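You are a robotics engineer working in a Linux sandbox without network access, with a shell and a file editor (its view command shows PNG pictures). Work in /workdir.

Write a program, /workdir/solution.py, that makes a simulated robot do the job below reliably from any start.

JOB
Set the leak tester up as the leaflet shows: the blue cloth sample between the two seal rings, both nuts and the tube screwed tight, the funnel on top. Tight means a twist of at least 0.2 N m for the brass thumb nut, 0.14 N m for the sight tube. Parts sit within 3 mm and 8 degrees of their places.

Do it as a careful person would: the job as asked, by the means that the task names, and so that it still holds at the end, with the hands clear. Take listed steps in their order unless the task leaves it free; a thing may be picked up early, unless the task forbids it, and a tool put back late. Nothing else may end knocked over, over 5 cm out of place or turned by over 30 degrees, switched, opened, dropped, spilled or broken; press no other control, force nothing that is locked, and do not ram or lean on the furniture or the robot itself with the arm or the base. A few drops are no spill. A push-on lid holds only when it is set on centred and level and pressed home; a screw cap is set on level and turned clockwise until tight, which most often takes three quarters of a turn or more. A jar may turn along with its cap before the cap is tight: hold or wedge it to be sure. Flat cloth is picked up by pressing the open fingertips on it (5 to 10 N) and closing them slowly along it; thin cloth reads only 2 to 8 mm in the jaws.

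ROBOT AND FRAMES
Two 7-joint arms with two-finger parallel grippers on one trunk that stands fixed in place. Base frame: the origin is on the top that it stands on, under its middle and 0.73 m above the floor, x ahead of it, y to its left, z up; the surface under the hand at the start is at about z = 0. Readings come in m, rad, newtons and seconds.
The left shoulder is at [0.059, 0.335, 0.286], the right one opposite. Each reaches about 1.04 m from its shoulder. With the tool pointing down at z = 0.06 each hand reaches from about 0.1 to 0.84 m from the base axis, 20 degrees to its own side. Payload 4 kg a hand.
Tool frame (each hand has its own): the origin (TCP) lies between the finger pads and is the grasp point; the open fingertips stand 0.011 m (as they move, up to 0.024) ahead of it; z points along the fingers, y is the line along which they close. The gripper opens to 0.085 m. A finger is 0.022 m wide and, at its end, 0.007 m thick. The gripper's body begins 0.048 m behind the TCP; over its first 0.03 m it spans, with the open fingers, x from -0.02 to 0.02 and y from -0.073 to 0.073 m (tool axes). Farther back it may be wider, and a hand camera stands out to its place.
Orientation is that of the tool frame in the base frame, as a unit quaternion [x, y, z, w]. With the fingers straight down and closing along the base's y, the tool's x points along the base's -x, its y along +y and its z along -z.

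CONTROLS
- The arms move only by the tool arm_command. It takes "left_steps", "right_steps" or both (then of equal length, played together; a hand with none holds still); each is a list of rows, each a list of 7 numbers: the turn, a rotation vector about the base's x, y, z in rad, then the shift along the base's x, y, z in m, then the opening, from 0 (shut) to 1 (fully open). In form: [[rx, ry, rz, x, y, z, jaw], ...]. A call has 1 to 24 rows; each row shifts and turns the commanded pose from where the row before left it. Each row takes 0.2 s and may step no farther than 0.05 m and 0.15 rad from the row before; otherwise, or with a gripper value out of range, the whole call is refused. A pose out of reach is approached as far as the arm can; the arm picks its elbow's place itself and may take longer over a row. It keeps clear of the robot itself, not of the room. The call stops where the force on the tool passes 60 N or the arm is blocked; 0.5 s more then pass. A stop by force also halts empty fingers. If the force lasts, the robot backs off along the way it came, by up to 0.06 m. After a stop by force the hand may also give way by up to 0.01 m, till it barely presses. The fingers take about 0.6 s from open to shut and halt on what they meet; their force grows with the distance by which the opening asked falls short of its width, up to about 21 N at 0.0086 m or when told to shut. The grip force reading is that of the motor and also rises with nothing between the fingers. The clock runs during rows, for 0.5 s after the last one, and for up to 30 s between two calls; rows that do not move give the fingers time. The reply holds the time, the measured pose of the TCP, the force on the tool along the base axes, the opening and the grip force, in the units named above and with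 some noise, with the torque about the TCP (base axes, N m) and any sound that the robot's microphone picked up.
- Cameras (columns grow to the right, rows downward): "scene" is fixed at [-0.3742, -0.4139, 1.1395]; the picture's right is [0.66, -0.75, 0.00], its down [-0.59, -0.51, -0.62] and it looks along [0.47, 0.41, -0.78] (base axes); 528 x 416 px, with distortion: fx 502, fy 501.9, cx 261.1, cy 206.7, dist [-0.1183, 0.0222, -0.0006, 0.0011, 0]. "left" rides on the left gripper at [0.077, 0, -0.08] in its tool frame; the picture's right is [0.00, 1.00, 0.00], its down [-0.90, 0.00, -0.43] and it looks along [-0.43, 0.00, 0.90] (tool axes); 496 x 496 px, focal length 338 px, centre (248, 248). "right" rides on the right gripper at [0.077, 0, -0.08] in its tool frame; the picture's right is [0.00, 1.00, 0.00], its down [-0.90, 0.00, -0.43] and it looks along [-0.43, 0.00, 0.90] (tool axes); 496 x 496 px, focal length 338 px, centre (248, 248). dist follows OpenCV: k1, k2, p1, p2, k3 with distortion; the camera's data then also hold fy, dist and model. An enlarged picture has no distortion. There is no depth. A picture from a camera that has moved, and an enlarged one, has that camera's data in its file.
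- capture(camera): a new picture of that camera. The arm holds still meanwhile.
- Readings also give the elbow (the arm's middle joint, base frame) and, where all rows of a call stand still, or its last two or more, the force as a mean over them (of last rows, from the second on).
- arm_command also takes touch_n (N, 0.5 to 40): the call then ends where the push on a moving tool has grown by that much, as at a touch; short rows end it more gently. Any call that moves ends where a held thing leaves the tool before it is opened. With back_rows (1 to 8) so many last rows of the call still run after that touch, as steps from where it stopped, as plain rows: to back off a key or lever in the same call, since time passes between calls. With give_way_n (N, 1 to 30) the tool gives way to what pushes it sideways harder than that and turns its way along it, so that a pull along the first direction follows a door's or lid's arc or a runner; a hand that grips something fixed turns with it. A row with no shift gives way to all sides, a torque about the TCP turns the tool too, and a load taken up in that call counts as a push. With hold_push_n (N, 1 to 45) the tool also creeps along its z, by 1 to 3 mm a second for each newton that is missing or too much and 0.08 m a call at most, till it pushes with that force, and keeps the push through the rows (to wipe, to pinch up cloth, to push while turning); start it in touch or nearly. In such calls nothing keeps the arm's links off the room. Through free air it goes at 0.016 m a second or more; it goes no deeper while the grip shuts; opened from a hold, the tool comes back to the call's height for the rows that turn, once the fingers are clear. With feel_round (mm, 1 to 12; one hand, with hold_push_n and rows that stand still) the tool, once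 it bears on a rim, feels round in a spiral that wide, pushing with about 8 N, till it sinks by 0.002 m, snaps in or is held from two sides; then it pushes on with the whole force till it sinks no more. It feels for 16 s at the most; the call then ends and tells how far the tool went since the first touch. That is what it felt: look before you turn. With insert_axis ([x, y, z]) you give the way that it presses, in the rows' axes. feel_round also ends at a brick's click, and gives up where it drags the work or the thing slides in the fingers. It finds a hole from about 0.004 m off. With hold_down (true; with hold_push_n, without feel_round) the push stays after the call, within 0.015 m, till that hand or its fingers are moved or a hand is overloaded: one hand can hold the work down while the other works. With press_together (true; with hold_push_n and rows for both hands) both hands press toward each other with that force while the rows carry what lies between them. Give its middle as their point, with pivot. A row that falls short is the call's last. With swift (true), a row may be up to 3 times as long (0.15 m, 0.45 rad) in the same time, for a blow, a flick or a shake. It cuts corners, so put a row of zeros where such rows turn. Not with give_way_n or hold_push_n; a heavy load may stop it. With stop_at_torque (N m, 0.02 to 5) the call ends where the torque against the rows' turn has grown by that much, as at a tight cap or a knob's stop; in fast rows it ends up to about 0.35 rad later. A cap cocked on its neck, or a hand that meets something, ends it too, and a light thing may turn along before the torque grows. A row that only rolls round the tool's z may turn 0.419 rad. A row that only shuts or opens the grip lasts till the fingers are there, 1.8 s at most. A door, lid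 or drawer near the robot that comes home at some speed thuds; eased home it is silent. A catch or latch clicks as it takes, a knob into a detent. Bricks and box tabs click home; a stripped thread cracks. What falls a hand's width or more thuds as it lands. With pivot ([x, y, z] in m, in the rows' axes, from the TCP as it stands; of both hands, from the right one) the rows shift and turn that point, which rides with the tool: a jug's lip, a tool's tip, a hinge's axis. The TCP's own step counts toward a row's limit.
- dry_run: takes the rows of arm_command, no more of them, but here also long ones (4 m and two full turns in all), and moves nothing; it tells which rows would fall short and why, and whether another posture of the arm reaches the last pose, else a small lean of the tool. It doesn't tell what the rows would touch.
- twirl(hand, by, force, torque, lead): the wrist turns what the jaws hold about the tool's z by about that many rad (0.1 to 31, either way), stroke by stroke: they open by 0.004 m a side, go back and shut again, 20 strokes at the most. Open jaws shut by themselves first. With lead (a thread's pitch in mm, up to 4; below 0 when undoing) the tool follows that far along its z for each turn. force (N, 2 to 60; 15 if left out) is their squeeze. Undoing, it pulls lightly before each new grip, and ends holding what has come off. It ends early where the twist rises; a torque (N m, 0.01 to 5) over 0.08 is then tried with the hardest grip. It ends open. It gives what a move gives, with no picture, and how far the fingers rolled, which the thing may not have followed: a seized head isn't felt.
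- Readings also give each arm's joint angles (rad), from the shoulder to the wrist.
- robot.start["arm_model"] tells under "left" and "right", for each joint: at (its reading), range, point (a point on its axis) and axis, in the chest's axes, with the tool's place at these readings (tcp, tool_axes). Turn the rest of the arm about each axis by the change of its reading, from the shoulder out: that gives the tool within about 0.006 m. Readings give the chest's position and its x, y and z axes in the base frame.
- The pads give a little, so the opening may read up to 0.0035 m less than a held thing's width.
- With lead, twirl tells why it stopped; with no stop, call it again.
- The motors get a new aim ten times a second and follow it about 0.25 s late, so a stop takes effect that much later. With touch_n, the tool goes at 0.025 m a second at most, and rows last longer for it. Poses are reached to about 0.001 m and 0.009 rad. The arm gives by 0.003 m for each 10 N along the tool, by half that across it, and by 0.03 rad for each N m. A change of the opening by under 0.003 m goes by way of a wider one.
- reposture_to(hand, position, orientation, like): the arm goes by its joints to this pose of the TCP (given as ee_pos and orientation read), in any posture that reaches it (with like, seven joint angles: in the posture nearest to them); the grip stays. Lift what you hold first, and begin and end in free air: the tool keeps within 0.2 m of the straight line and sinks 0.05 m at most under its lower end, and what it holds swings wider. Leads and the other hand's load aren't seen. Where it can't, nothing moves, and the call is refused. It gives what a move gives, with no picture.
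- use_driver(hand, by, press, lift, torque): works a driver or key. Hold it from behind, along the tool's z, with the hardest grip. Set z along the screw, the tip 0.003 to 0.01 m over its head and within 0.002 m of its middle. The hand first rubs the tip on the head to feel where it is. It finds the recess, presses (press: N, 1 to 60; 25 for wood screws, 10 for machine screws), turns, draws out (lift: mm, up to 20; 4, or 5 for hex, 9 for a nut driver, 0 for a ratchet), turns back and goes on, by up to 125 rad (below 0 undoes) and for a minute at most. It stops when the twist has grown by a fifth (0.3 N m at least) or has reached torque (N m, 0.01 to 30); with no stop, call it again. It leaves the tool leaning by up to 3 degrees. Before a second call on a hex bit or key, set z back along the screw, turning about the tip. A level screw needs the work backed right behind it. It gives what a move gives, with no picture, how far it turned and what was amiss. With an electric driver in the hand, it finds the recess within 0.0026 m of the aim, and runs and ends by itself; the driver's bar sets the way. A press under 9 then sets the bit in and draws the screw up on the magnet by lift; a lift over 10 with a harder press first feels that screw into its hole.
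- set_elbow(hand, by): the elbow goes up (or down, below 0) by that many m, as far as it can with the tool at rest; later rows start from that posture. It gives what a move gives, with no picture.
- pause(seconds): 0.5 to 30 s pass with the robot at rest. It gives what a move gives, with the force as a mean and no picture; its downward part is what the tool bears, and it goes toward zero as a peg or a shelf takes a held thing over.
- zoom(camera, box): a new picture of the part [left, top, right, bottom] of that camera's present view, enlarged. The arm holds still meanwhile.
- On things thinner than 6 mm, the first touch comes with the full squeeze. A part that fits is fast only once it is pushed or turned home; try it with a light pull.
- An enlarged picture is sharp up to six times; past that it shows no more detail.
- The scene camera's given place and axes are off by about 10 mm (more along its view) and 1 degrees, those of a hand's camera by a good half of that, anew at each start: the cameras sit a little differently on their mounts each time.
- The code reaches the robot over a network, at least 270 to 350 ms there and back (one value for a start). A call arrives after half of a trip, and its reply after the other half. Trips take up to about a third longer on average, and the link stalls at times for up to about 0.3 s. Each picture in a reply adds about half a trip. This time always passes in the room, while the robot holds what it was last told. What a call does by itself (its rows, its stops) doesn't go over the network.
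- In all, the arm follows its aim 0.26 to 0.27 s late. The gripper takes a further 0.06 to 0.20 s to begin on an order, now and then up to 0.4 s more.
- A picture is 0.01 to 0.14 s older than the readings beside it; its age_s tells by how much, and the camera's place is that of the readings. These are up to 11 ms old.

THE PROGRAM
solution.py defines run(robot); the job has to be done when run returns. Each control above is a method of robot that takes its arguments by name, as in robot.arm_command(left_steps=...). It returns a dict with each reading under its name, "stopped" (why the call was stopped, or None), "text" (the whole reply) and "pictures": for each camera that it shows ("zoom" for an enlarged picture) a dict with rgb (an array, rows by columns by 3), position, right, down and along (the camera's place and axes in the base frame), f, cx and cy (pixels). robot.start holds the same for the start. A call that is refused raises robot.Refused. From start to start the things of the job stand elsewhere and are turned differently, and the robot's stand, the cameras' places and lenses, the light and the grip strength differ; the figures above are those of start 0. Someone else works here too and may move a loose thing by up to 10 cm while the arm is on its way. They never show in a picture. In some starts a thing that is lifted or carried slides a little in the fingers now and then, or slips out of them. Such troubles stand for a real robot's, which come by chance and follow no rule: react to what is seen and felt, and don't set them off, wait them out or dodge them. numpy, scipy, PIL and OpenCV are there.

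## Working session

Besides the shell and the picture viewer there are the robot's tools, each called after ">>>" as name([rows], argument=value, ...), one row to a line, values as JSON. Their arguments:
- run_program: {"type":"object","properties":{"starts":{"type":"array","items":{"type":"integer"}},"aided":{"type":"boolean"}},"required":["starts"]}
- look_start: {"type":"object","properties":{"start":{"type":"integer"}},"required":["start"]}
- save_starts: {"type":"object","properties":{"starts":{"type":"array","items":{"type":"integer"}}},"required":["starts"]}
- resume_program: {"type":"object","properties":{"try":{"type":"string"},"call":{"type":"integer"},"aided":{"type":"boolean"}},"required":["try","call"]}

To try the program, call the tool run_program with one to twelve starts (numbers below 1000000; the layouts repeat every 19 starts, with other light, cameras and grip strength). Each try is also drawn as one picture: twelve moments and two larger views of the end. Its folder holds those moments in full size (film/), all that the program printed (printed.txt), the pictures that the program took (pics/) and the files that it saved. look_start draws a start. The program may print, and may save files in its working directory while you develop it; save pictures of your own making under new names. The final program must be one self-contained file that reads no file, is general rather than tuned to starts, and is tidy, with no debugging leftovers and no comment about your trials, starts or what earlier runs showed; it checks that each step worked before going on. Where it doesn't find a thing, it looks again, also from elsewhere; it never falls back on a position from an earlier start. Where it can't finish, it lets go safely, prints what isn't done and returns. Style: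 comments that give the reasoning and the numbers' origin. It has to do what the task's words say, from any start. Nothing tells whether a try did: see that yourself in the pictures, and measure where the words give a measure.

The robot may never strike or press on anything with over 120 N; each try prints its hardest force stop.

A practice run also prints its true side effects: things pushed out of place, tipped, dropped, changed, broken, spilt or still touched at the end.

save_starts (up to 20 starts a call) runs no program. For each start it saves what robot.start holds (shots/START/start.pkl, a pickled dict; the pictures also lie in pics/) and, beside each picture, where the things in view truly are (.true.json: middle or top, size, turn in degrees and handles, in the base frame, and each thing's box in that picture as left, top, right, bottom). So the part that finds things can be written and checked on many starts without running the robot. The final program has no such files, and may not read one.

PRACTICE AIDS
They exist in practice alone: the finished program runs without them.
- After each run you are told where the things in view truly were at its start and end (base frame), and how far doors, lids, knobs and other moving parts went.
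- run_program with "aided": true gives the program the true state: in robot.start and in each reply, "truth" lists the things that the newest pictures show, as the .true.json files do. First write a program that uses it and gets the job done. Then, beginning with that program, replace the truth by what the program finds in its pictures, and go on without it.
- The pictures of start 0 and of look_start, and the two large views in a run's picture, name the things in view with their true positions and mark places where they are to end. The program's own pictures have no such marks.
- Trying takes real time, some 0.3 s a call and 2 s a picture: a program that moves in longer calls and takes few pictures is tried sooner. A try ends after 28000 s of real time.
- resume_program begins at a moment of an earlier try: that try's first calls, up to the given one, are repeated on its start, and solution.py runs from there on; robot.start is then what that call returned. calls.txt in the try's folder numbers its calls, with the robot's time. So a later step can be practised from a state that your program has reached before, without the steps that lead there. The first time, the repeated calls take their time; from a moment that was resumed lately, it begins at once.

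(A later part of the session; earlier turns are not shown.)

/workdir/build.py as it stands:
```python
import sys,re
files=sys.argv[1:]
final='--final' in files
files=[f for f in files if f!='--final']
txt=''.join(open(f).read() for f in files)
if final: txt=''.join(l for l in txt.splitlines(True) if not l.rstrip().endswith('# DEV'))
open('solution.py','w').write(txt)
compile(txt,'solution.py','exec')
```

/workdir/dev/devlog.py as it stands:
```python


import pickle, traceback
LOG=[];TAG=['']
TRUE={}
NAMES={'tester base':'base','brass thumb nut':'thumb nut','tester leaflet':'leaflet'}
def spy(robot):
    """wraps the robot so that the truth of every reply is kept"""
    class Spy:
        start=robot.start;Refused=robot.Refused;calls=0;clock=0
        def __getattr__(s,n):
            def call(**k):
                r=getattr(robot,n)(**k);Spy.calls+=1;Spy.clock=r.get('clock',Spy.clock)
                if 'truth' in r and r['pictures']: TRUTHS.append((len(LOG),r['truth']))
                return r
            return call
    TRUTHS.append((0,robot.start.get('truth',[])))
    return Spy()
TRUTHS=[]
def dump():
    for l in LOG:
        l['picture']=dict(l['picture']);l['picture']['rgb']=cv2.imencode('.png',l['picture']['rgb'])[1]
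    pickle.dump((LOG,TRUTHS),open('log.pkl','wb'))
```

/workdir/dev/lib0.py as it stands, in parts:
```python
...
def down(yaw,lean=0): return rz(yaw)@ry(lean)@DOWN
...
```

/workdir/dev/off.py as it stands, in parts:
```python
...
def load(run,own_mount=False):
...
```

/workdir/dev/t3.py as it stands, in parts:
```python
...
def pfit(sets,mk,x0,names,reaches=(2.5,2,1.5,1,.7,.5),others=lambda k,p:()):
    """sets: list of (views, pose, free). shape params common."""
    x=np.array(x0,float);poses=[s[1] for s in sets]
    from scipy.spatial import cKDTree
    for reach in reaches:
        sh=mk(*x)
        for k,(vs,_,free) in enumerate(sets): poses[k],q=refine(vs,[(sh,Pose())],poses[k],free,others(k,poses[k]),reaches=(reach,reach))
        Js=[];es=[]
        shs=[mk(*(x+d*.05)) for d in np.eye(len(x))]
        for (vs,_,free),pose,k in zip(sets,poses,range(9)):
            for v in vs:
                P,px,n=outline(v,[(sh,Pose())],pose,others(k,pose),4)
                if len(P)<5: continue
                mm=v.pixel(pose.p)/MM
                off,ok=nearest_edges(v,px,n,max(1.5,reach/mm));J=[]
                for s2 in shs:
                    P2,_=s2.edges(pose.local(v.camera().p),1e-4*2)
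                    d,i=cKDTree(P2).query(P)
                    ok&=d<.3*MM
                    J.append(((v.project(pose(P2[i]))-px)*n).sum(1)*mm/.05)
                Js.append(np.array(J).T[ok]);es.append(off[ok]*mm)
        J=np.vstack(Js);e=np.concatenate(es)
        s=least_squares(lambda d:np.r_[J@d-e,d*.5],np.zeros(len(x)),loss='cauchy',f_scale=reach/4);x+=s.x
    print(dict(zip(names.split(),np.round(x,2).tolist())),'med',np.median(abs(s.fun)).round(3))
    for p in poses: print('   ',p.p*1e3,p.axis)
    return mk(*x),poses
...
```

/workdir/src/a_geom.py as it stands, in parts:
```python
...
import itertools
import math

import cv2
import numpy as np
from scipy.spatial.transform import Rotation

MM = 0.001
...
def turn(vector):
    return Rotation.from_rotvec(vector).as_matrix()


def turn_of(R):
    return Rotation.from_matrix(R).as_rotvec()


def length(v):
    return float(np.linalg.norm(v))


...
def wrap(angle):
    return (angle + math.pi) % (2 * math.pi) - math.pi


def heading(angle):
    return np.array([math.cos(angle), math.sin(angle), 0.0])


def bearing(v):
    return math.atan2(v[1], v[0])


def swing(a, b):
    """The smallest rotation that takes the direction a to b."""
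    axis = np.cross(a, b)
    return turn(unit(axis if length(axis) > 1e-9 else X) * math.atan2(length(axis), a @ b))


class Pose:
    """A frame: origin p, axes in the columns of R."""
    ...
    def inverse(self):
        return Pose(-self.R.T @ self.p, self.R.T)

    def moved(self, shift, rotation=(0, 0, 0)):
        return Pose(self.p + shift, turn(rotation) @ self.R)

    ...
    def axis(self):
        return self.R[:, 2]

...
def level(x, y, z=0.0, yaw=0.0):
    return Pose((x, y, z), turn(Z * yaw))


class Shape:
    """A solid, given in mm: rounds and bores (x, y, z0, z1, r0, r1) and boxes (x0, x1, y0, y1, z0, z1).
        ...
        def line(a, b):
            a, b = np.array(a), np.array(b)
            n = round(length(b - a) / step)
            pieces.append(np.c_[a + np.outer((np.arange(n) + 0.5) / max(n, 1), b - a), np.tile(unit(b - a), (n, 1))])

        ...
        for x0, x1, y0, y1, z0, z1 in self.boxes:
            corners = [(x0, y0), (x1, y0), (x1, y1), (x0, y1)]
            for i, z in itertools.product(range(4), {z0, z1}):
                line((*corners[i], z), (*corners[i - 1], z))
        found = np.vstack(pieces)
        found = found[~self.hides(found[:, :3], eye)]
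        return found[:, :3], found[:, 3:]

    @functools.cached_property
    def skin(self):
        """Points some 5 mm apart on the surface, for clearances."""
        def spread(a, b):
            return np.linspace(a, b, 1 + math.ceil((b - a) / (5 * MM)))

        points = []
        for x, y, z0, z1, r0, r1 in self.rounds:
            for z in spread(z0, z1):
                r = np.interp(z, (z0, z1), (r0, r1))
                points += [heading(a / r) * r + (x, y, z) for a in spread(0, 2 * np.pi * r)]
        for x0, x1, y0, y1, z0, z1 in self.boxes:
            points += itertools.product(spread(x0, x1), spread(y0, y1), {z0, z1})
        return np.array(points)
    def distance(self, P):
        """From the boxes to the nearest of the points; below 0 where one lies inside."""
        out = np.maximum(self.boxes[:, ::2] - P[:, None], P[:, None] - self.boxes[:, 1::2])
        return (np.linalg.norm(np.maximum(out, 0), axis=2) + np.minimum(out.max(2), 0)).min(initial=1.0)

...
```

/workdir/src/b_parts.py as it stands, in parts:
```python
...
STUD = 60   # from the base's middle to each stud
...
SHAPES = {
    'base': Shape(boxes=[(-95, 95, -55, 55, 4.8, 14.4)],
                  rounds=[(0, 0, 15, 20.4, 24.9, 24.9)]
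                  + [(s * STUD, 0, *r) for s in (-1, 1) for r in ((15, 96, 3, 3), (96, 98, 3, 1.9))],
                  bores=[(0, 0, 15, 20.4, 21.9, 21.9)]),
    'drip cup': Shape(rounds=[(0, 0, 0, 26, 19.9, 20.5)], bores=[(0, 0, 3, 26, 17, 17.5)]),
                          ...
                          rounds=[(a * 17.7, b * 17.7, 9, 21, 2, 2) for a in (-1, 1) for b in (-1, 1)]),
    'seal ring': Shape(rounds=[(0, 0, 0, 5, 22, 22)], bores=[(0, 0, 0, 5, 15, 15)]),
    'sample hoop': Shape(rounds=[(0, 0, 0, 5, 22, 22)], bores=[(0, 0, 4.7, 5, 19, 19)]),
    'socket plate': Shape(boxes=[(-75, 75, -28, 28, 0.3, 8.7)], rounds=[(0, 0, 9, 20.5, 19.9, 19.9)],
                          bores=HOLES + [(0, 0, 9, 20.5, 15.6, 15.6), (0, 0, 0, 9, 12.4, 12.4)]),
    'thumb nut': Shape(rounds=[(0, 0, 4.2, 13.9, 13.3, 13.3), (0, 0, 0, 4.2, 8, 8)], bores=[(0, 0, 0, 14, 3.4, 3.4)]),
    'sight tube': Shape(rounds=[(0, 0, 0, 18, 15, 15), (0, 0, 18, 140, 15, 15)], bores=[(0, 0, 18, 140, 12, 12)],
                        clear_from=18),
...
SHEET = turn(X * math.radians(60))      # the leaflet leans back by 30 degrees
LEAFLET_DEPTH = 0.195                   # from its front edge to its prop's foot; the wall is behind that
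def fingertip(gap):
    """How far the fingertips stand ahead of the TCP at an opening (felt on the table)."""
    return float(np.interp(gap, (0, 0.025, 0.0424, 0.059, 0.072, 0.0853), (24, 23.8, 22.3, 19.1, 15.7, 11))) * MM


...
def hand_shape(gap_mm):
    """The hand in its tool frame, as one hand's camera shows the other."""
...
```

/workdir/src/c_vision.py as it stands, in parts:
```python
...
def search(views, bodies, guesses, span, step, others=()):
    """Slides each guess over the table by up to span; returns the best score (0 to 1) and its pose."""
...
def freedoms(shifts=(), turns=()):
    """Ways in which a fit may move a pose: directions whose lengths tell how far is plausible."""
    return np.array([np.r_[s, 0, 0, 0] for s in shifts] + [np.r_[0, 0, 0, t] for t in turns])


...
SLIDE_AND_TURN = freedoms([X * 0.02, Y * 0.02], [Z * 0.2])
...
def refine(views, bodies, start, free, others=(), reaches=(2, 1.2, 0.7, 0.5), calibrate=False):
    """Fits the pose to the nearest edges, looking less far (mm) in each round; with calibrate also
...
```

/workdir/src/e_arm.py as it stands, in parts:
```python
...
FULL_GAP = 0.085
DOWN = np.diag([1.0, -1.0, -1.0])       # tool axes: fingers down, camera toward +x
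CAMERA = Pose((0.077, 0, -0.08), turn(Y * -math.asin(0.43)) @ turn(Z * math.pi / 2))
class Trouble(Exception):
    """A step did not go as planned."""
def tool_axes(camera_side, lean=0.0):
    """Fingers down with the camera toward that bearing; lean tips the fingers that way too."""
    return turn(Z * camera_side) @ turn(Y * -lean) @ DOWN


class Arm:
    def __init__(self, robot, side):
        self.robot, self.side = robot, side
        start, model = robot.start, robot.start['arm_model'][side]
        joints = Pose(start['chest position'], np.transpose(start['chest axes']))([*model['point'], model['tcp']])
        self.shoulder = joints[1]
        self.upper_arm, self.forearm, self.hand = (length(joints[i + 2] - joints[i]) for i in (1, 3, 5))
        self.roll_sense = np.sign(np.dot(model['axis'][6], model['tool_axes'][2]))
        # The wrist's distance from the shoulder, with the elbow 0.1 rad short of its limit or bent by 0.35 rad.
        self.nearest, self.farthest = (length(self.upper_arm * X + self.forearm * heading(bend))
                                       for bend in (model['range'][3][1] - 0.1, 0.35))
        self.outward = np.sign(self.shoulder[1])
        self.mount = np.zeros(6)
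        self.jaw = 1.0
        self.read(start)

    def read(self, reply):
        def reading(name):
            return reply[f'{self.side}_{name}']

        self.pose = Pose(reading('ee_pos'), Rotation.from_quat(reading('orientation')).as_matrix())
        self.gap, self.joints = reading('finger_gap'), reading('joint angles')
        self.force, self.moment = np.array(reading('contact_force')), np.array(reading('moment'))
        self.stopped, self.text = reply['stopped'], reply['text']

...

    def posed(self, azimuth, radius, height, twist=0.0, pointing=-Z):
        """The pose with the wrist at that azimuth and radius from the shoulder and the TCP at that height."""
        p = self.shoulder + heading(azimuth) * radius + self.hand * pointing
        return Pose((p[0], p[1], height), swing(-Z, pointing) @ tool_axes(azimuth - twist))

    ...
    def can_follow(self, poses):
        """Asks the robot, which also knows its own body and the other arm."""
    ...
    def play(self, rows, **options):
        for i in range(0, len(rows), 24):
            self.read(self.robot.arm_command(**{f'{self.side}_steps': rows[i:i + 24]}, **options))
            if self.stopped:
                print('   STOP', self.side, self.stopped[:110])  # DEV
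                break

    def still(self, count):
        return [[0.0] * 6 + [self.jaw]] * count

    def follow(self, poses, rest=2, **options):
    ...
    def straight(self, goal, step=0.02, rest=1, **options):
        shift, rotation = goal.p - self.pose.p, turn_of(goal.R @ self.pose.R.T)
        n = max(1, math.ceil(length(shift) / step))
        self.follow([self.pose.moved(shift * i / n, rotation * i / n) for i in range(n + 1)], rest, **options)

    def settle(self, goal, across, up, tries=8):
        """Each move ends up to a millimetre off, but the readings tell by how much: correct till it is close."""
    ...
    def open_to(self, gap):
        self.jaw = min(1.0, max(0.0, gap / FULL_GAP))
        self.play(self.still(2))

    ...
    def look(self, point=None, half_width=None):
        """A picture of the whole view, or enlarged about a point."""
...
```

View /workdir/v/c.png

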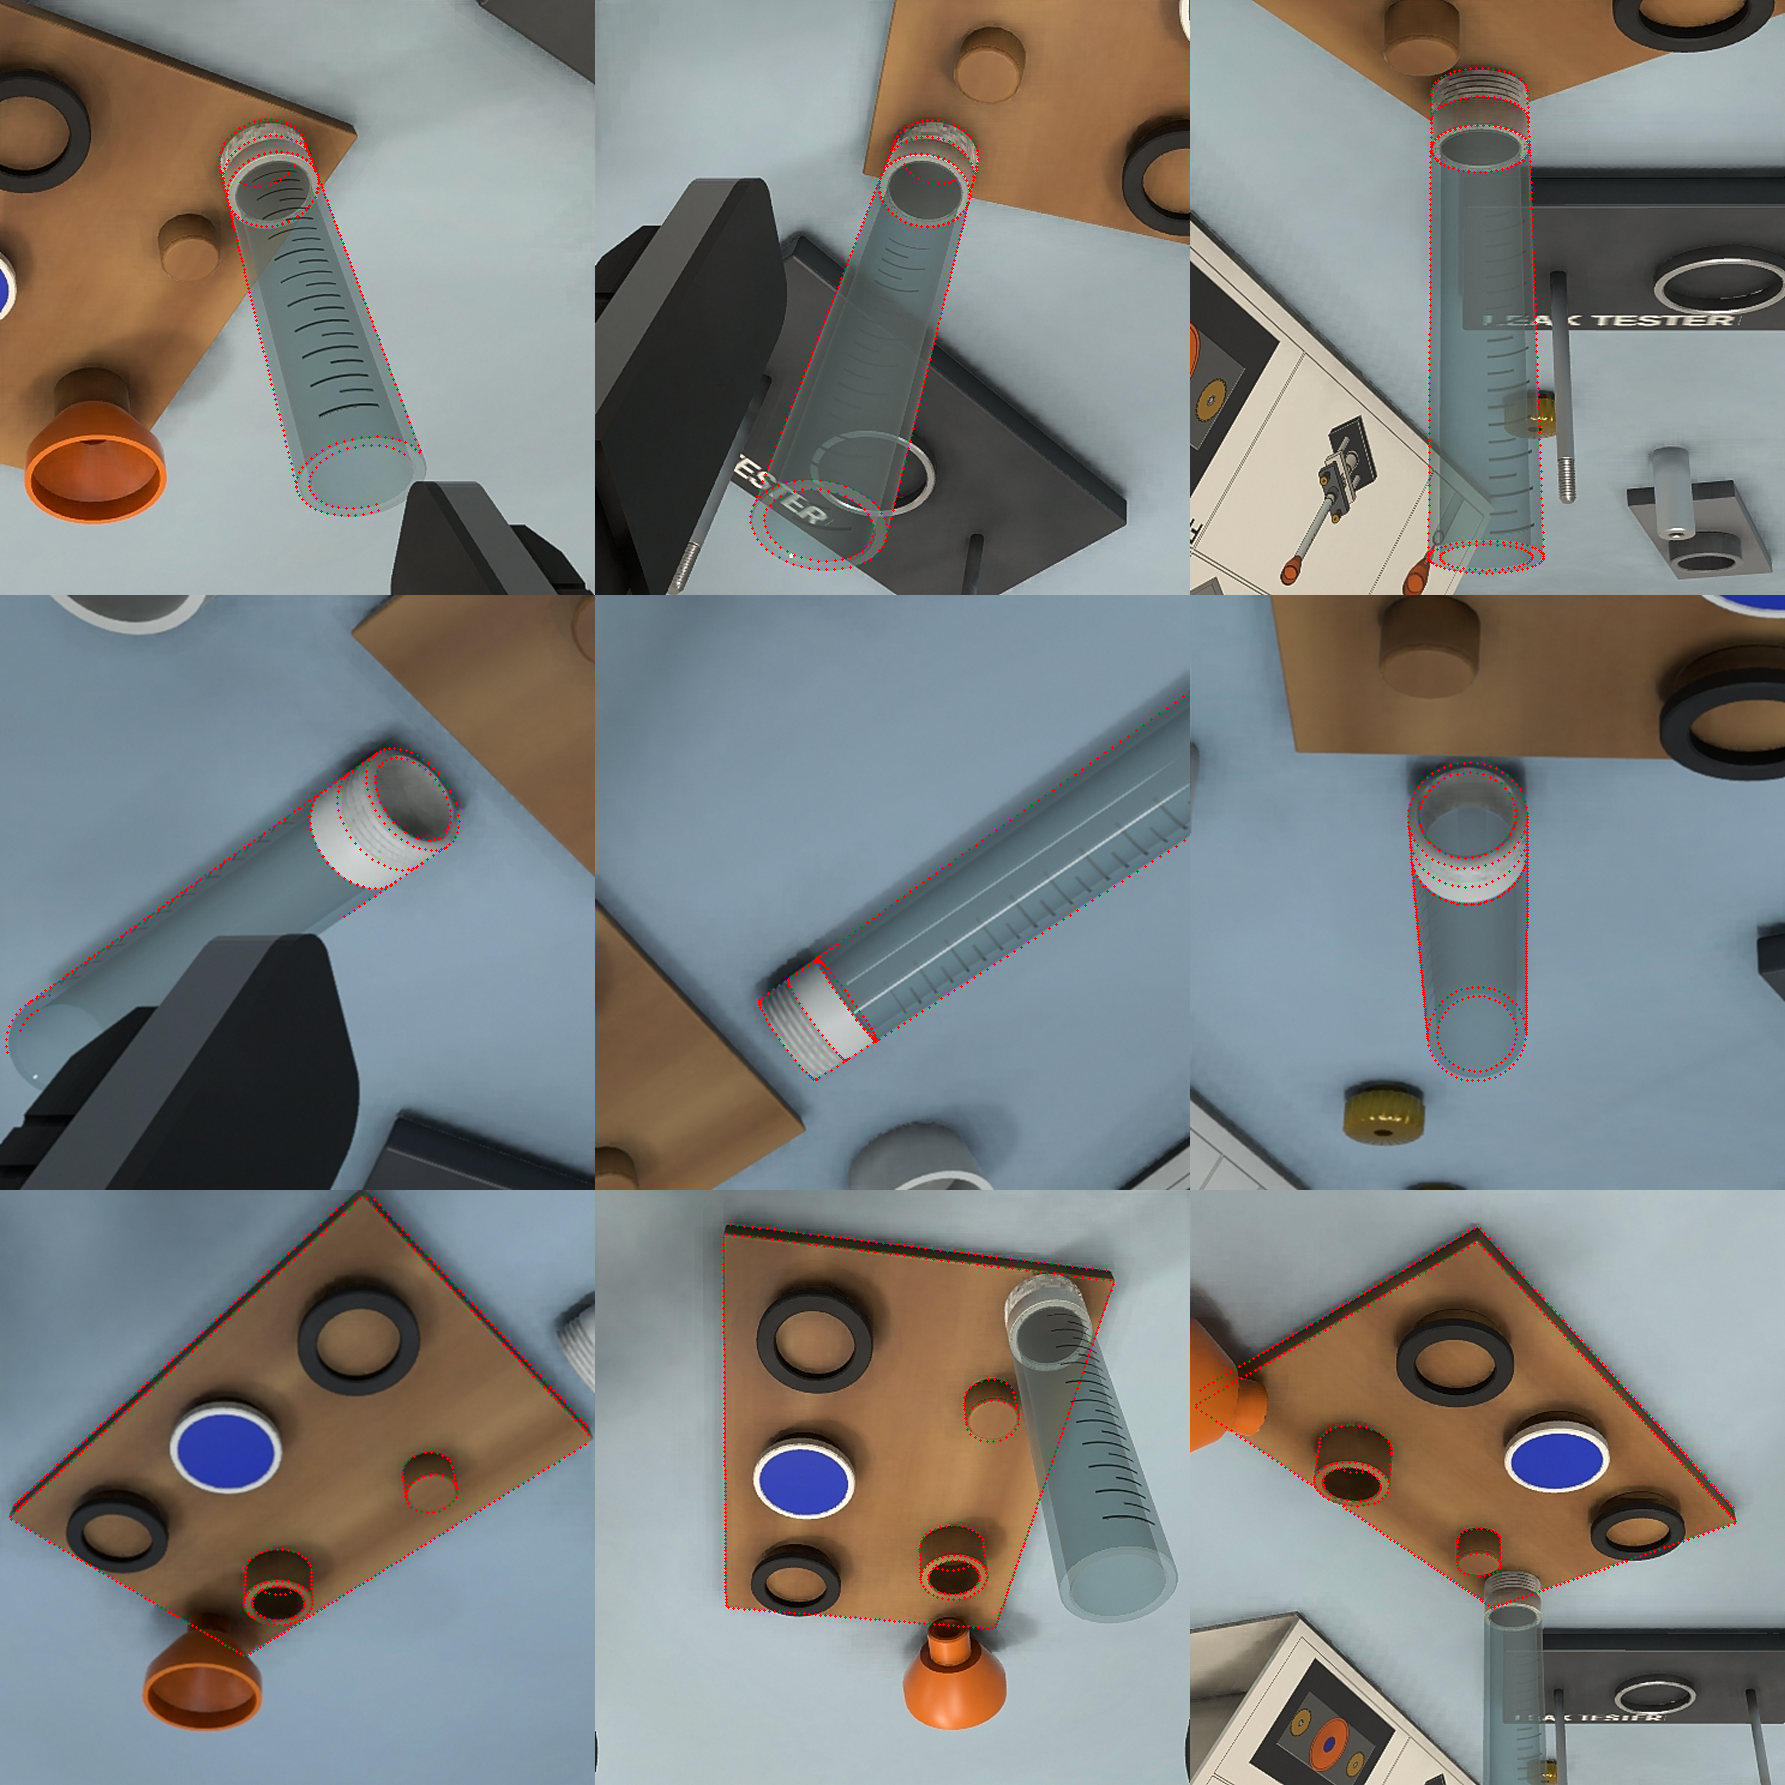

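```bash
cd /workdir
python3 - <<'EOF'
s=open('src/b_parts.py').read()
a=s.index("    'seal ring': Shape(");b=s.index("    'socket plate'")
s=s[:a]+"""    'seal ring': Shape(rounds=[(0, 0, 0.6, 4.5, 22, 22)], bores=[(0, 0, 0.6, 4.5, 15, 15)]),
    'sample hoop': Shape(rounds=[(0, 0, 0.6, 4.6, 22, 22)], bores=[(0, 0, 4.6 - 0.01, 4.6, 19.15, 19.15)]),
"""+s[b:]
a=s.index("    'sight tube': Shape(");b=s.index("SHEET =")
s=s[:a]+"""    'sight tube': Shape(rounds=[(0, 0, 0, 20, 15, 15), (0, 0, 20, 140, 15, 15)], bores=[(0, 0, 20, 140, 12, 12)],
                        clear_from=20),
    'funnel': Shape(rounds=[(0, 0, 0.3, 16, 10.8, 10.8), (0, 0, 16, 34.5, 16.6, 28), (0, 0, 34.5, 44, 28, 28)],
                    bores=[(0, 0, 34.5, 44, 25.5, 25.5), (0, 0, 18.5, 34.5, 7.8, 25.5)]),
    # With the tube's peg, the funnel's holder and three pedestals.
    'parts board': Shape(boxes=[(-105, 105, -72.4, 72.4, 0, 8)], bores=[(45, 37.5, 12, 28, 12, 12)],
                         rounds=[(-45, 37.5, 8, 22.5, 10.6, 10.6), (45, 37.5, 8, 28, 15.7, 15.7)]
                         + [(x, -36.5, 8, 16, 19, 19) for x in (-70, 0, 70)]),
    # In the plane of the sheet: the card, and the printed panel "from above" with funnel and nuts.
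    'leaflet': Shape(boxes=[(-210, 210, 6, 307, -2, 0), (61, 179, 17.5, 86, 0, 0)],
                     rounds=[(x, 51, 0, 0.01, r, r) for x, r in ((82.5, 8.5), (120, 17.5), (157.5, 8.5))]),
    # The robot's own fixed parts, taken generously.
    'column': Shape(rounds=[(0, 0, 0, 360, 50, 50)]),
}
"""+s[b:]
open('src/b_parts.py','w').write(s)
EOF
cat > src/f_plan.py <<'EOF'


# ---------------------------------------------------------------- planning

# Per part (mm): the height on its axis where it is held, how far the fingertips pass that point, its width there.
# The tips stay above the underside, so that the part and not the fingers meets its seat.
GRIPS = {
    'drip cup': (20, 8, 40.8), 'spacer post': (30, 8, 18), 'pinned plate': (7.5, 6, 56), 'socket plate': (7.5, 6, 56),
    'seal ring': (4, 3.5, 44), 'sample hoop': (4, 3.5, 44), 'thumb nut': (11, 6.5, 26.6), 'sight tube': (115, 10, 30),
    'funnel': (40, 7, 56),
}
PLAY = 16 * MM          # the jaws open this much wider than the part to take it ...
RELEASE = 8 * MM        # ... and this much to let it go
RISE = 0.055            # the hand comes straight down from this height, and leaves so


def width(name):
    return GRIPS[name][2] * MM


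def grip_on(name, lean=0.0, shallower=0.0):
    """The tool's pose in the part's frame. It closes along the part's y and leans about that line."""
    height, bite, _ = GRIPS[name]
    R = tool_axes(0.0, lean)
    return Pose(Z * height * MM + R[:, 2] * (bite * MM - shallower - fingertip(width(name))), R)


def spins(name, pose):
    """The poses in which the part looks the same."""
    count = 2 if 'plate' in name else 24
    return [pose * level(0, 0, 0, 2 * math.pi * i / count) for i in range(count)]


class Space:
    """The free space of the bench, with some things left out."""

    def __init__(self, bench, *without):
        self.points = np.vstack([t.pose(t.shape.skin) for t in bench.things if t not in without])
        self.front = bench.front()

    def clearance(self, tool, gap, load=None, from_above=False):
        """Between the hand, with a load (shape, pose in the tool's frame), and the things or the wall.

        To a hand that comes from above, only what reaches higher than its fingertips matters.
        """
        hand = hand_shape(round(gap / MM))
        corners = tool(hand.corners)
        clear = LEAFLET_DEPTH - self.front.local(corners)[:, 1].max() - 0.01 if self.front else 1.0
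        points = self.points[self.points[:, 2] > corners[:, 2].min() - 0.3 * MM] if from_above else self.points
        for shape, pose in [(hand, tool)] + ([(load[0].crate, tool * load[1])] if load else []):
            local = pose.local(points)
            near = ((local > shape.low - 0.03) & (local < shape.high + 0.03)).all(1)
            clear = min(clear, shape.distance(local[near]))
        return clear

    def effort(self, arm, tool, name, play):
        """What speaks against gripping or releasing the part at this pose; infinite if it can't be done."""
        above = [tool.moved(Z * h) for h in (0, RISE / 2, RISE)]
        strain = max(arm.strain(above[0]), arm.strain(above[2]))
        if strain == math.inf or tool(hand_shape(round(width(name) / MM)).corners)[:, 2].min() < 0.4 * MM:
            return math.inf
        clear = min(self.clearance(pose, width(name) + play, from_above=True) for pose in above)
        if clear < 1.5 * MM:
            return math.inf
        return strain + 3 * max(0, 1 - clear / (12 * MM)) ** 2 + arm.misgivings(tool)


class Plan(typing.NamedTuple):
    effort: float
    arm: Arm
    start: Pose     # of the part
    grip: Pose      # the tool in the part's frame
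    end: Pose       # of the part
    final: bool     # whether it ends on the tester


def ways_to_take(space, arm, thing):
    """For each grip, the easiest turn about the part's axis: (effort, the part's pose, grip, lean)."""
    for lean in np.arange(-7, 8) * 0.2:
        for shallower in np.arange(0, GRIPS[thing.name][1], 1.5) * MM:
            grip = grip_on(thing.name, lean, shallower)
            if grip(hand_shape(round(width(thing.name) / MM)).corners)[:, 2].min() < 0.4 * MM:
                continue    # the fingertips would meet the table before the part does
            ways = []
            for pose in spins(thing.name, thing.pose):
                tool = pose * grip
                tilt = math.acos(min(1, -tool.axis[2]))
                if abs(tool.R[2, 1]) < 0.12 and tilt < 1.0:
                    effort = space.effort(arm, tool, thing.name, PLAY) + tilt ** 2 + lean ** 2 + shallower / (5 * MM)
                    ways.append((effort, pose, grip, lean))
            best = min(ways, key=lambda way: way[0], default=(math.inf,))
            if best[0] < math.inf:
                yield best
                break


def free_spots(bench, space, thing, takers):
    """Places on the table in front of the leaflet where one of these arms can take the part upright."""
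    base = bench.one('base').pose.p
    grid = np.array([(x, y, 0) for x in np.arange(0.12, 0.6, 0.025) for y in np.arange(-0.3, 0.5, 0.025)])
    room = cKDTree(space.points[:, :2]).query(grid[:, :2])[0] - thing.shape.high[1]
    spots = []
    for p, free in zip(grid, room):
        if free > 0.025 and space.front.local(p)[1] < 0:
            strain = min(arm.strain(level(*p, bearing(p - arm.shoulder)) * grip_on(thing.name)) for arm in takers)
            spots.append((strain + 20 * max(0, 0.06 - free) + length(p - base) + length(p - thing.pose.p), p))
    return sorted((spot for spot in spots if spot[0] < math.inf), key=lambda spot: spot[0])[:40]


def plans(bench, arms, thing, seat):
    """Ways to bring the part to its seat, easiest first.

    Parts go onto the tester with the fingers straight down. A part that no arm can both take and seat
    like that (it lies on its side, or too near one shoulder or too far from the other) is first stood
    on a free spot of the table.
    """
    name, space = thing.name, Space(bench, thing)
    seatings = {arm: min(((space.effort(arm, pose * grip_on(name), name, RELEASE), pose) for pose in spins(name, seat)),
                         key=lambda way: way[0]) for arm in arms}
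    takers = [arm for arm in arms if seatings[arm][0] < math.inf]
    ways = {arm: sorted(ways_to_take(space, arm, thing), key=lambda way: way[0]) for arm in arms}
    found = [Plan(effort + seatings[arm][0] + 0.3 * arm.parked, arm, start, grip, seatings[arm][1], True)
             for arm in takers for effort, start, grip, lean in ways[arm] if lean == 0]
    if not takers or any(plan.effort < 3 for plan in found):
        return sorted(found, key=lambda plan: plan.effort)
    spots = free_spots(bench, space, thing, takers)
    for arm in arms:
        for effort, start, grip, _ in ways[arm][:3]:
            ends = [(cost + arm.strain(end * grip) + 0.1 * length(turn_of(end.R @ start.R.T)), end)
                    for cost, p in spots for end in (level(*p, i * math.pi / 6) for i in range(12))]
            for cost, end in sorted(ends, key=lambda end: end[0])[:150]:
                tool = end * grip
                if space.clearance(tool, width(name) + PLAY, (thing.shape, grip.inverse())) > 0.015 \
                        and space.effort(arm, tool, name, PLAY) < 1.5:
                    found.append(Plan(2.5 + effort + cost, arm, start, grip, end, False))
                    break
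    return sorted(found, key=lambda plan: plan.effort)
EOF
python3 - <<'EOF'
s=open('/workdir/src/a_geom.py').read()
s=s.replace("import math\n","import math\nimport typing\n").replace("from scipy.spatial.transform","from scipy.spatial import cKDTree\nfrom scipy.spatial.transform")
s+='''
    @functools.cached_property
    def crate(self):
        """The box round it."""
        return Shape(boxes=[np.c_[self.low, self.high].ravel() / MM])
'''
open('/workdir/src/a_geom.py','w').write(s)
s=open('/workdir/src/e_arm.py').read()
s=s.replace("        self.jaw = 1.0\n","        self.jaw = 1.0\n        self.parked = False\n        self.failures = []\n")
s=s.replace("    def posed(self",'''    def misgivings(self, pose):
        """Counts against poses like those at which something went wrong, so that the next try differs."""
        return sum(0.8 for bad in self.failures
                   if length(bad.p - pose.p) < 0.02 and length(turn_of(bad.R @ pose.R.T)) < 0.4)

    def posed(self''')
s=s.replace("self.gap, self.joints = reading('finger_gap'), reading('joint angles')","self.gap, self.joints, self.elbow = reading('finger_gap'), reading('joint angles'), np.array(reading('elbow'))")
open('/workdir/src/e_arm.py','w').write(s)
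EOF
grep -n "elbow" runs/007_start0/calls.txt | head -3; head -c 1500 runs/007_start0/calls.txt
```

```text
1 0.2 s dry_run
2 5.9 s arm_command
3 8.0 s arm_command
4 8.2 s dry_run
5 12.9 s arm_command
6 13.2 s zoom
7 13.7 s dry_run
8 18.1 s arm_command
9 18.4 s zoom
10 18.9 s dry_run
11 23.3 s arm_command
12 23.6 s zoom
13 24.1 s dry_run
14 28.5 s arm_command
15 28.8 s zoom
16 29.3 s dry_run
17 34.9 s arm_command
18 35.2 s zoom
19 35.7 s dry_run
20 41.4 s arm_command
21 42.6 s arm_command
22 42.9 s zoom
23 43.3 s zoom
24 43.8 s zoom
25 44.2 s zoom
26 44.6 s zoom
27 45.1 s dry_run
28 50.7 s arm_command
29 53.5 s arm_command
30 53.8 s zoom
31 54.2 s zoom
32 54.7 s zoom
33 55.1 s zoom
34 55.6 s zoom
35 56.1 s dry_run
36 61.7 s arm_command
37 66.2 s arm_command
38 66.5 s zoom
39 66.9 s zoom
40 67.3 s zoom
41 67.8 s zoom
42 68.2 s zoom
```

```bash
cd /workdir && cat > src/d_find.py <<'EOF'


# ---------------------------------------------------------------- finding things

class Thing:
    def __init__(self, name, pose):
        self.name, self.shape, self.pose = name, SHAPES[name], pose
        self.fitted = name == 'base'    # whether it is part of the tester by now

    @property
    def middle(self):
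        return self.pose(self.shape.middle)


class Bench:
    """What is known to stand on the table."""

    def __init__(self, columns):
        self.things = [Thing('column', level(*p[:2])) for p in columns]

    def all(self, name):
        return [t for t in self.things if t.name == name]

    def one(self, name):
        return next(iter(self.all(name)), None)

    def bodies(self, *without):
        return [(t.shape, t.pose) for t in self.things if t not in without]

    def tester(self):
        return [t for t in self.things if t.fitted]

    def front(self):
        """The frame on the table at the leaflet's front edge; y points to the wall."""
        leaflet = self.one('leaflet')
        return leaflet and Pose(leaflet.pose.p, leaflet.pose.R @ SHEET.T)


def standing(pose, z):
    """The same pose, set upright at that height."""
    return Pose((*pose.p[:2], z), swing(pose.axis, Z) @ pose.R)


def floors(bench, thing):
    """The heights at which the part can stand where it is."""
    board = bench.one('parts board')
    if board and length(np.maximum(abs(board.pose.local(thing.pose.p)[:2]) - board.shape.high[:2], 0)) < 0.01:
        return [z * MM for z in {'funnel': (12, 8, 0), 'sight tube': (8, 0)}.get(thing.name, (16, 8, 0))]
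    return [0.0]


def locate(bench, thing, views, span=0.012):
    """Measures a loose part that is near its known pose. Returns the pose and how well it fits."""
    body, others = [(thing.shape, Pose())], bench.bodies(thing)
    turns = np.arange(-4, 5) * 0.025 if 'plate' in thing.name or thing.pose.axis[2] < 0.9 else [0.0]
    _, pose = search(views, body, [thing.pose.moved(thing.middle - thing.pose.moved(0, Z * a)(thing.shape.middle), Z * a)
                                   for a in turns], span, 0.8 * MM, others)
    upright = pose.axis[2] > 0.9
    loose = freedoms([X * 0.01, Y * 0.01, Z * 0.004], [X * 0.1, Y * 0.1, Z * 0.1])
    pose, fit = refine(views, body, pose, loose, others, (3, 2, 1.5, 1))
    pose, fit = refine(views, body, pose, loose, others)
    for z in floors(bench, thing) if upright else ():
        if abs(pose.p[2] - z) < 2.5 * MM and pose.axis[2] > math.cos(0.06):
            return refine(views, body, standing(pose, z), SLIDE_AND_TURN, others)
    return pose, fit
EOF
cat > src/g_job.py <<'EOF'


# ---------------------------------------------------------------- the job

class Step(typing.NamedTuple):
    """A step of the leaflet; lengths in mm, heights above the table."""
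    name: str
    x: float        # along the base
    seat: float     # the part's underside when it is home
    entry: float    # the top of what guides it there
    guide: str
    twist: float = 0.0      # to tighten it with (N m)


STEPS = [
    Step('drip cup', 0, 15, 21, 'base'),
    Step('spacer post', -STUD, 15, 98, 'base'),
    Step('spacer post', STUD, 15, 98, 'base'),
    Step('pinned plate', 0, 55, 98, 'base'),
    Step('seal ring', 0, 64, 77.5, 'pinned plate'),
    Step('sample hoop', 0, 69, 77.5, 'pinned plate'),
    Step('seal ring', 0, 74, 77.5, 'pinned plate'),
    Step('socket plate', 0, 79, 98, 'base'),
    Step('thumb nut', -STUD, 88, 98, 'base', 0.3),
    Step('thumb nut', STUD, 88, 98, 'base', 0.3),
    Step('sight tube', 0, 88, 100, 'socket plate', 0.22),
    Step('funnel', 0, 212, 228, 'sight tube'),
]
# Where the hands look for things: arm, azimuth from its shoulder (outward positive), the wrist's radius, lean.
LOOKOUTS = [(1, -0.8, 0.26, 0.25), (1, -0.1, 0.26, 0.25), (0, -0.7, 0.26, 0.25), (0, 0.0, 0.26, 0.25), (0, 0.7, 0.26, 0.25),
            (0, 1.3, 0.27, 0.0), (0, 0.3, 0.42, 0.25), (0, -0.3, 0.42, 0.25), (0, -1.2, 0.27, 0.0),
            (1, -1.2, 0.27, 0.0), (1, -0.5, 0.42, 0.25), (1, 0.5, 0.27, 0.1)]


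class Job:
    def __init__(self, robot):
        self.robot = robot
        self.arms = [Arm(robot, 'left'), Arm(robot, 'right')]
        self.bench = Bench([(0, 0), *(arm.shoulder for arm in self.arms)])
        self.held = None    # the part in the hand, and its pose in the tool's frame

    # -- getting about

    def load(self):
        return self.held and (self.held[0].shape, self.held[1])

    def space(self):
        return Space(self.bench, *(self.held or ())[:1])

    def travel(self, arm, goal):
        """Takes the lowest route that is clear, so that a part that slips out has not far to fall."""
        space, gap, load = self.space(), max(arm.gap, arm.jaw * FULL_GAP), self.load()
        margin = min(0.018, *(space.clearance(end, gap, load) - 3 * MM for end in (arm.pose, goal)))
        asked = 0
        for height, pull_in in itertools.product(min(arm.pose.p[2], goal.p[2]) + np.arange(12) * 0.03, (0, 0.08)):
            route = arm.route(arm.pose, goal, height, pull_in)
            if asked < 6 and all(space.clearance(pose, gap, load) > margin for pose in route):
                asked += 1
                if arm.can_follow(route):
                    arm.follow(route)
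                    if not arm.stopped and length(arm.pose.p - goal.p) < 0.01:
                        return
                    break
        arm.failures.append(goal)
        raise Trouble(f'the {arm.side} hand did not get to {goal.p.round(3)}: {arm.stopped or "no way there"}')

    def try_travel(self, arm, goal, margin=0.02):
        """Goes there if that is possible."""
        if arm.strain(goal) == math.inf or self.space().clearance(goal, arm.gap, self.load()) < margin:
            return False
        try:
            self.travel(arm, goal)
            return True
        except Trouble:
            if arm.stopped:
                raise
            return False

    def use(self, arm):
        """Parks the other arm to its own side, as far round as the wall allows."""
        other = self.arms[arm is self.arms[0]]
        for azimuth in np.arange(1.0, -0.5, -0.2):
            if other.parked or self.try_travel(other, other.posed(azimuth * other.outward, 0.28, 0.3, other.outward), 0.03):
                break
        arm.parked, other.parked = False, True

    def viewpoints(self, arm, point, distance, twist, aside=0.0):
        """Poses from which the camera sees the point, nearest to that twist first."""
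        poses = []
        for more, lean in itertools.product(np.arange(-3, 4) * 0.4, (0.0, 0.25, -0.25, 0.5)):
            tool = Pose(R=tool_axes(bearing(point - arm.shoulder) - twist - more, lean))
            camera = tool * CAMERA
            tool = tool.moved(point - camera((aside, -0.1 * distance, distance)))
            poses.append((abs(more) + abs(lean) + arm.strain(tool), tool))
        return [tool for cost, tool in sorted(poses, key=lambda entry: entry[0]) if cost < math.inf]

    def look_at(self, arm, point, distance, twist, aside=0.0, half_width=None):
        for tool in self.viewpoints(arm, point, distance, twist, aside):
            if self.try_travel(arm, tool):
                return [arm.look(point if half_width else None, half_width)]
        return []

    def beside(self, arm, hover):
        """Poses near this one that give a second angle of view."""
        shifts = [hover.R @ shift * (1, 1, 0) + Z * 0.02 for shift in (Y * 0.07, Y * -0.07, X * 0.06, X * -0.06)]
        return [hover.moved(shift) for shift in sorted(shifts[:2], key=lambda s: length(hover.p + s - arm.pose.p))
                + shifts[2:] + [Z * 0.08]]

    # -- the first look round

    def lookout(self, index, azimuth, radius, lean):
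        arm = self.arms[index]
        self.use(arm)
        azimuth *= arm.outward
        pose = arm.posed(azimuth, radius, 0.31, 0.0, heading(azimuth) * math.sin(lean) - Z * math.cos(lean))
        return [arm.look()] if self.try_travel(arm, pose) else []

    def calibrate(self, arm, earlier):
        """The cameras sit some 5 mm off their given places. The base, seen from all round, tells how."""
        self.use(arm)
        base = self.bench.one('base')
        views = []
        for twist, distance, aside in ((-1.6, 0.3, 0.06), (-0.5, 0.36, -0.09), (0.5, 0.3, 0.08), (1.6, 0.3, -0.05)):
            views += self.look_at(arm, base.pose(Z * 0.03), distance, twist, aside, 0.125)
        body, pose = [(base.shape, Pose())], base.pose
        views += [view for view in earlier if view.mount is arm.mount]
        for reaches in ((10, 6, 4, 2.5), (2, 1.2, 0.7, 0.5), (1, 0.7, 0.5)):
            pose, fit = refine(views, body, pose, SLIDE_AND_TURN, self.bench.bodies(base), reaches, calibrate=True)
        print('calib', arm.side, len(views), (arm.mount * 1e3).round(1), (pose.p * 1e3).round(1), round(fit, 2))  # DEV
        base.pose = pose

    def survey(self):
        TAG[0] = 'start'  # DEV
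        views = [arm.view(self.robot.start['pictures'][arm.side]) for arm in self.arms]
        from_truth(self.bench, 'leaflet')  # DEV
        TAG[0] = 'survey'  # DEV
        for lookout in LOOKOUTS[:5]:
            views += self.lookout(*lookout)
        for name in ('base', 'parts board', 'sight tube'): from_truth(self.bench, name)  # DEV
        TAG[0] = 'calib'  # DEV
        for arm in self.arms:
            self.calibrate(arm, views)
        TAG[0] = 'survey2'  # DEV
        for lookout in LOOKOUTS[5:]:
            if all([from_truth(self.bench, step.name) >= sum(s.name == step.name for s in STEPS) for step in STEPS]) and not FULL_SURVEY: break  # DEV
            views += self.lookout(*lookout)

    # -- handling

    def pick(self, arm, thing, grip):
        size = width(thing.name)
        arm.jaw = min(1.0, (size + PLAY) / FULL_GAP)
        hover = (thing.pose * grip).moved(Z * RISE)
        half_width = length(thing.shape.high - thing.shape.low) / 2 + 0.012
        views = []
        if any(self.try_travel(arm, pose, 0.015) for pose in self.beside(arm, hover)):
            views.append(arm.look(thing.middle, half_width))
        self.travel(arm, hover)
        views.append(arm.look(thing.middle, half_width))
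        pose, fit = locate(self.bench, thing, views)
        print('  found', ((pose.p - thing.pose.p) * 1e3).round(1), 'z %.1f' % (pose.p[2] * 1e3), pose.axis.round(2), round(fit, 2))  # DEV
        if fit < 0.5:
            raise Trouble(f'the {thing.name} is not where it was')
        thing.pose = pose
        grasp = pose * grip
        arm.settle(grasp.moved(Z * RISE), 1.5 * MM, 5 * MM)
        arm.straight(grasp.moved(Z * 2 * MM), touch_n=5)
        if arm.stopped:
            raise Trouble(f'the fingers met something on their way to the {thing.name}')
        arm.settle(grasp, 0.4 * MM, 0.5 * MM)
        in_hand = arm.pose.inverse() * pose
        arm.open_to(0)
        print('  gap %.1f' % (arm.gap * 1e3), 'off', ((in_hand.p - grip.inverse().p) * 1e3).round(1), arm.force)  # DEV
        if not -5 * MM < arm.gap - size < 2 * MM:
            raise Trouble(f'the fingers closed to {arm.gap / MM:.0f} mm and not on the {thing.name}')
        # Closing brings the part to the middle between the pads and squares it with them.
        self.held = thing, grip.inverse().moved((in_hand.p - grip.inverse().p) * (1, 0, 1))
        arm.straight(arm.pose.moved(Z * RISE), step=0.012)

    def check_hold(self, arm, view):
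        """Measures how the part sits in the fingers."""
        thing, in_hand = self.held
        body, start = [(thing.shape, Pose())], arm.pose * in_hand
        x, y, z = arm.pose.R.T
        pose, fit = refine([view], body, start, freedoms([x * MM, y * 0.3 * MM, z * 0.3 * MM], [y * 0.01]))
        free, fit2 = refine([view], body, start, freedoms([x * 5 * MM, y * 0.5 * MM, z * 5 * MM], [y * 0.1, x * .01, z * .01]))  # DEV
        print('  hold', (start.local(pose.p) * 1e3).round(2), turn_of(start.R.T @ pose.R).round(3), round(fit, 2), 'free', (start.local(free.p) * 1e3).round(2), turn_of(start.R.T @ free.R).round(3), round(fit2, 2))  # DEV
        self.held = thing, arm.pose.inverse() * pose

    def check_tester(self, arm, views):
        """Measures where the tester stands now."""
        base, parts = self.bench.one('base'), self.bench.tester()
        bodies = [(t.shape, base.pose.inverse() * t.pose) for t in parts]
        others = self.bench.bodies(*parts, *(self.held or ())[:1])
        if self.held:
            others.append((self.held[0].shape, arm.pose * self.held[1]))
        _, pose = search(views, bodies, [base.pose], 0.006, 0.6 * MM, others)
        pose, fit = refine(views, bodies, pose, freedoms([X * 0.01, Y * 0.01], [Z * 0.01]), others)
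        print('  tester', ((pose.p - base.pose.p) * 1e3).round(2), '%.3f' % wrap(pose.yaw - base.pose.yaw), round(fit, 2))  # DEV
        for part, (_, at) in zip(parts, bodies):
            part.pose = pose * at

    def seat(self, step):
        guide, base = self.bench.one(step.guide), self.bench.one('base').pose
        centre = guide.pose((0, 0, guide.shape.high[2]))
        return level(*centre[:2], step.seat * MM, base.yaw) * level(step.x * MM, 0)

    def underside(self, arm):
        return (arm.pose * self.held[1]).p[2]

    def press_down(self, arm, floor, push=4):
        """Lets the hand creep down, which holds its line better than rows do, till the part is borne."""
        for _ in range(5):
            before = self.underside(arm)
            rows = min(24, 4 + max(0, int((before - floor) / (1.6 * MM))))
            arm.play(arm.still(rows), hold_push_n=push, insert_axis=[0, 0, -1])
            print('  press %.1f' % (self.underside(arm) * 1e3), arm.force, rows)  # DEV
            if arm.stopped or arm.force[2] > push / 2 or before - self.underside(arm) < 0.5 * MM:
                break

    def let_go(self, arm, play):
        thing, in_hand = self.held
        thing.pose, self.held = arm.pose * in_hand, None
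        arm.open_to(width(thing.name) + play)
        return thing

    def stand_down(self, arm, end):
        """Stands the part on the table."""
        self.travel(arm, end.moved(Z * 0.04) * self.held[1].inverse())
        thing, in_hand = self.held
        self.check_hold(arm, arm.look((arm.pose * in_hand)(thing.shape.middle), length(thing.shape.high - thing.shape.low) / 2))
        near = end.moved(Z * 6 * MM) * self.held[1].inverse()
        arm.straight(near)
        arm.settle(near, 2 * MM, 3 * MM)
        self.press_down(arm, 0.0, 3)
        self.let_go(arm, PLAY)
        thing.pose = standing(thing.pose, 0.0)
        arm.straight(arm.pose.moved(Z * RISE), step=0.012)

    def fit(self, arm, step, end):
        """Puts the part in the hand onto the tester."""
        thing = self.held[0]
        spin = self.seat(step).inverse() * end

        def tool_for(z):
            return standing(self.seat(step) * spin, z * MM) * self.held[1].inverse()

        hover = tool_for(max(step.entry, 98) + 20)
        if 'plate' in step.name and any(self.try_travel(arm, pose, 0.015) for pose in self.beside(arm, hover)):
            self.check_tester(arm, [arm.look(self.seat(step).p, 0.11)])
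            self.travel(arm, hover)
            self.check_hold(arm, arm.look((arm.pose * self.held[1]).p, 0.085))
        else:
            self.travel(arm, hover)
            view = arm.look(self.seat(step).p + Z * 0.02, 0.09)
            self.check_hold(arm, view)
            self.check_tester(arm, [view])
        above = tool_for(step.entry + 4)
        arm.settle(tool_for(max(step.entry, 98) + 20), 1.5 * MM, 5 * MM)
        arm.straight(above, step=0.012)
        arm.settle(above, 0.35 * MM, 1.5 * MM)
        self.press_down(arm, step.seat * MM)
        if step.twist:
            self.screw(arm, step)
        elif self.underside(arm) > (step.seat + 2) * MM:
            arm.play(arm.still(2), hold_push_n=8, feel_round=3)
            print('  feel', arm.text[:300])  # DEV
            self.press_down(arm, step.seat * MM)
            if self.underside(arm) > (step.seat + 2) * MM:
                raise Trouble(f'the {step.name} does not go home')
        self.let_go(arm, RELEASE)
        thing.pose, thing.fitted = self.seat(step) * spin, True
        arm.straight(arm.pose.moved(Z * max(RISE, hover.p[2] - arm.pose.p[2])), step=0.012)
        view = arm.look(thing.middle, length(thing.shape.high - thing.shape.low) / 2 + 0.01)
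        pose, fit = refine([view], [(thing.shape, Pose())], thing.pose, freedoms([X * 2 * MM, Y * 2 * MM], [Z * 0.02]), self.bench.bodies(thing))
        print('  seated', ((pose.p - thing.pose.p) * 1e3).round(2), round(fit, 2))  # DEV
        thing.pose = pose

    def screw(self, arm, step):
        print('  twist', arm.twist(arm.pose), arm.joints)
        for _ in range(3):
            arm.read(self.robot.twirl(hand=arm.side, by=6.3, torque=step.twist, lead=1.5))
            print('  twirl %.1f' % (self.underside(arm) * 1e3), arm.text[:900])  # DEV
        raise SystemExit

    def do(self, step):
        for attempt in range(3):
            loose = [t for t in self.bench.all(step.name) if not t.fitted]
            options = [(plan, thing) for thing in loose for plan in plans(self.bench, self.arms, thing, self.seat(step))]
            if not options:
                raise Trouble(f'no hand can bring the {step.name} to its place')
            plan, thing = min(options, key=lambda option: option[0].effort)
            print(step.name, plan.arm.side, 'final' if plan.final else plan.end.p, 'effort %.2f' % plan.effort, 'lean %.1f' % turn_of(plan.grip.R @ DOWN)[1], 'tw %.1f %.1f' % (plan.arm.twist(plan.start * plan.grip), plan.arm.twist(plan.end * plan.grip)), 'call', self.robot.calls)  # DEV
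            self.use(plan.arm)
            thing.pose = plan.start
            TAG[0] = 'pick ' + step.name  # DEV
            self.pick(plan.arm, thing, plan.grip)
            TAG[0] = 'place ' + step.name  # DEV
            if plan.final:
                return self.fit(plan.arm, step, plan.end)
            self.stand_down(plan.arm, plan.end)

    def run(self):
        self.survey()
        for step in STEPS:
            self.do(step)
EOF
cat > dev/main.py <<'EOF'
FULL_SURVEY=False
def from_truth(bench,name):
    seen={}
    for i,ts in TRUTHS:
        for t in ts:
            if NAMES.get(t['name'],t['name'])==name and all(length(np.subtract(t['centre'],c))>.01 for c in seen): seen[tuple(t['centre'])]=t
    if bench.all(name) and name in('base','leaflet'): return 1
    bench.things=[t for t in bench.things if t.name!=name]
    for t in seen.values():
        c=np.array(t['centre']);yaw=np.radians(t['yaw'])
        pose=level(*c[:2],t['foot_top_z'][0],yaw)
        if name=='leaflet': pose=level(*c[:2],0,yaw)*Pose((0,-.0988,0),SHEET)
        elif t['tilt']>20:
            a=yaw-np.pi/2;tl=np.radians(t['tilt']);ax=heading(a)*np.sin(tl)+Z*np.cos(tl)
            R=turn(Z*a)@turn(Y*tl);pose=Pose(c-R@SHAPES[name].middle,R)
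        bench.things.append(Thing(name,pose))
    return len(seen)
def run(robot):
    robot=spy(robot)
    np.set_printoptions(suppress=True,linewidth=200)
    job=Job(robot)
    try: job.run()
    except BaseException: print(traceback.format_exc()[-700:])
    dump()
EOF
cat > mk.sh <<'EOF'
#!/bin/bash
cd /workdir; python3 build.py src/a_geom.py src/b_parts.py src/c_vision.py src/d_find.py src/e_arm.py src/f_plan.py src/g_job.py dev/devlog.py ${@:-dev/main.py}
EOF
chmod +x mk.sh; ./mk.sh; rm src/geom.py
```

```text
(no output)
```

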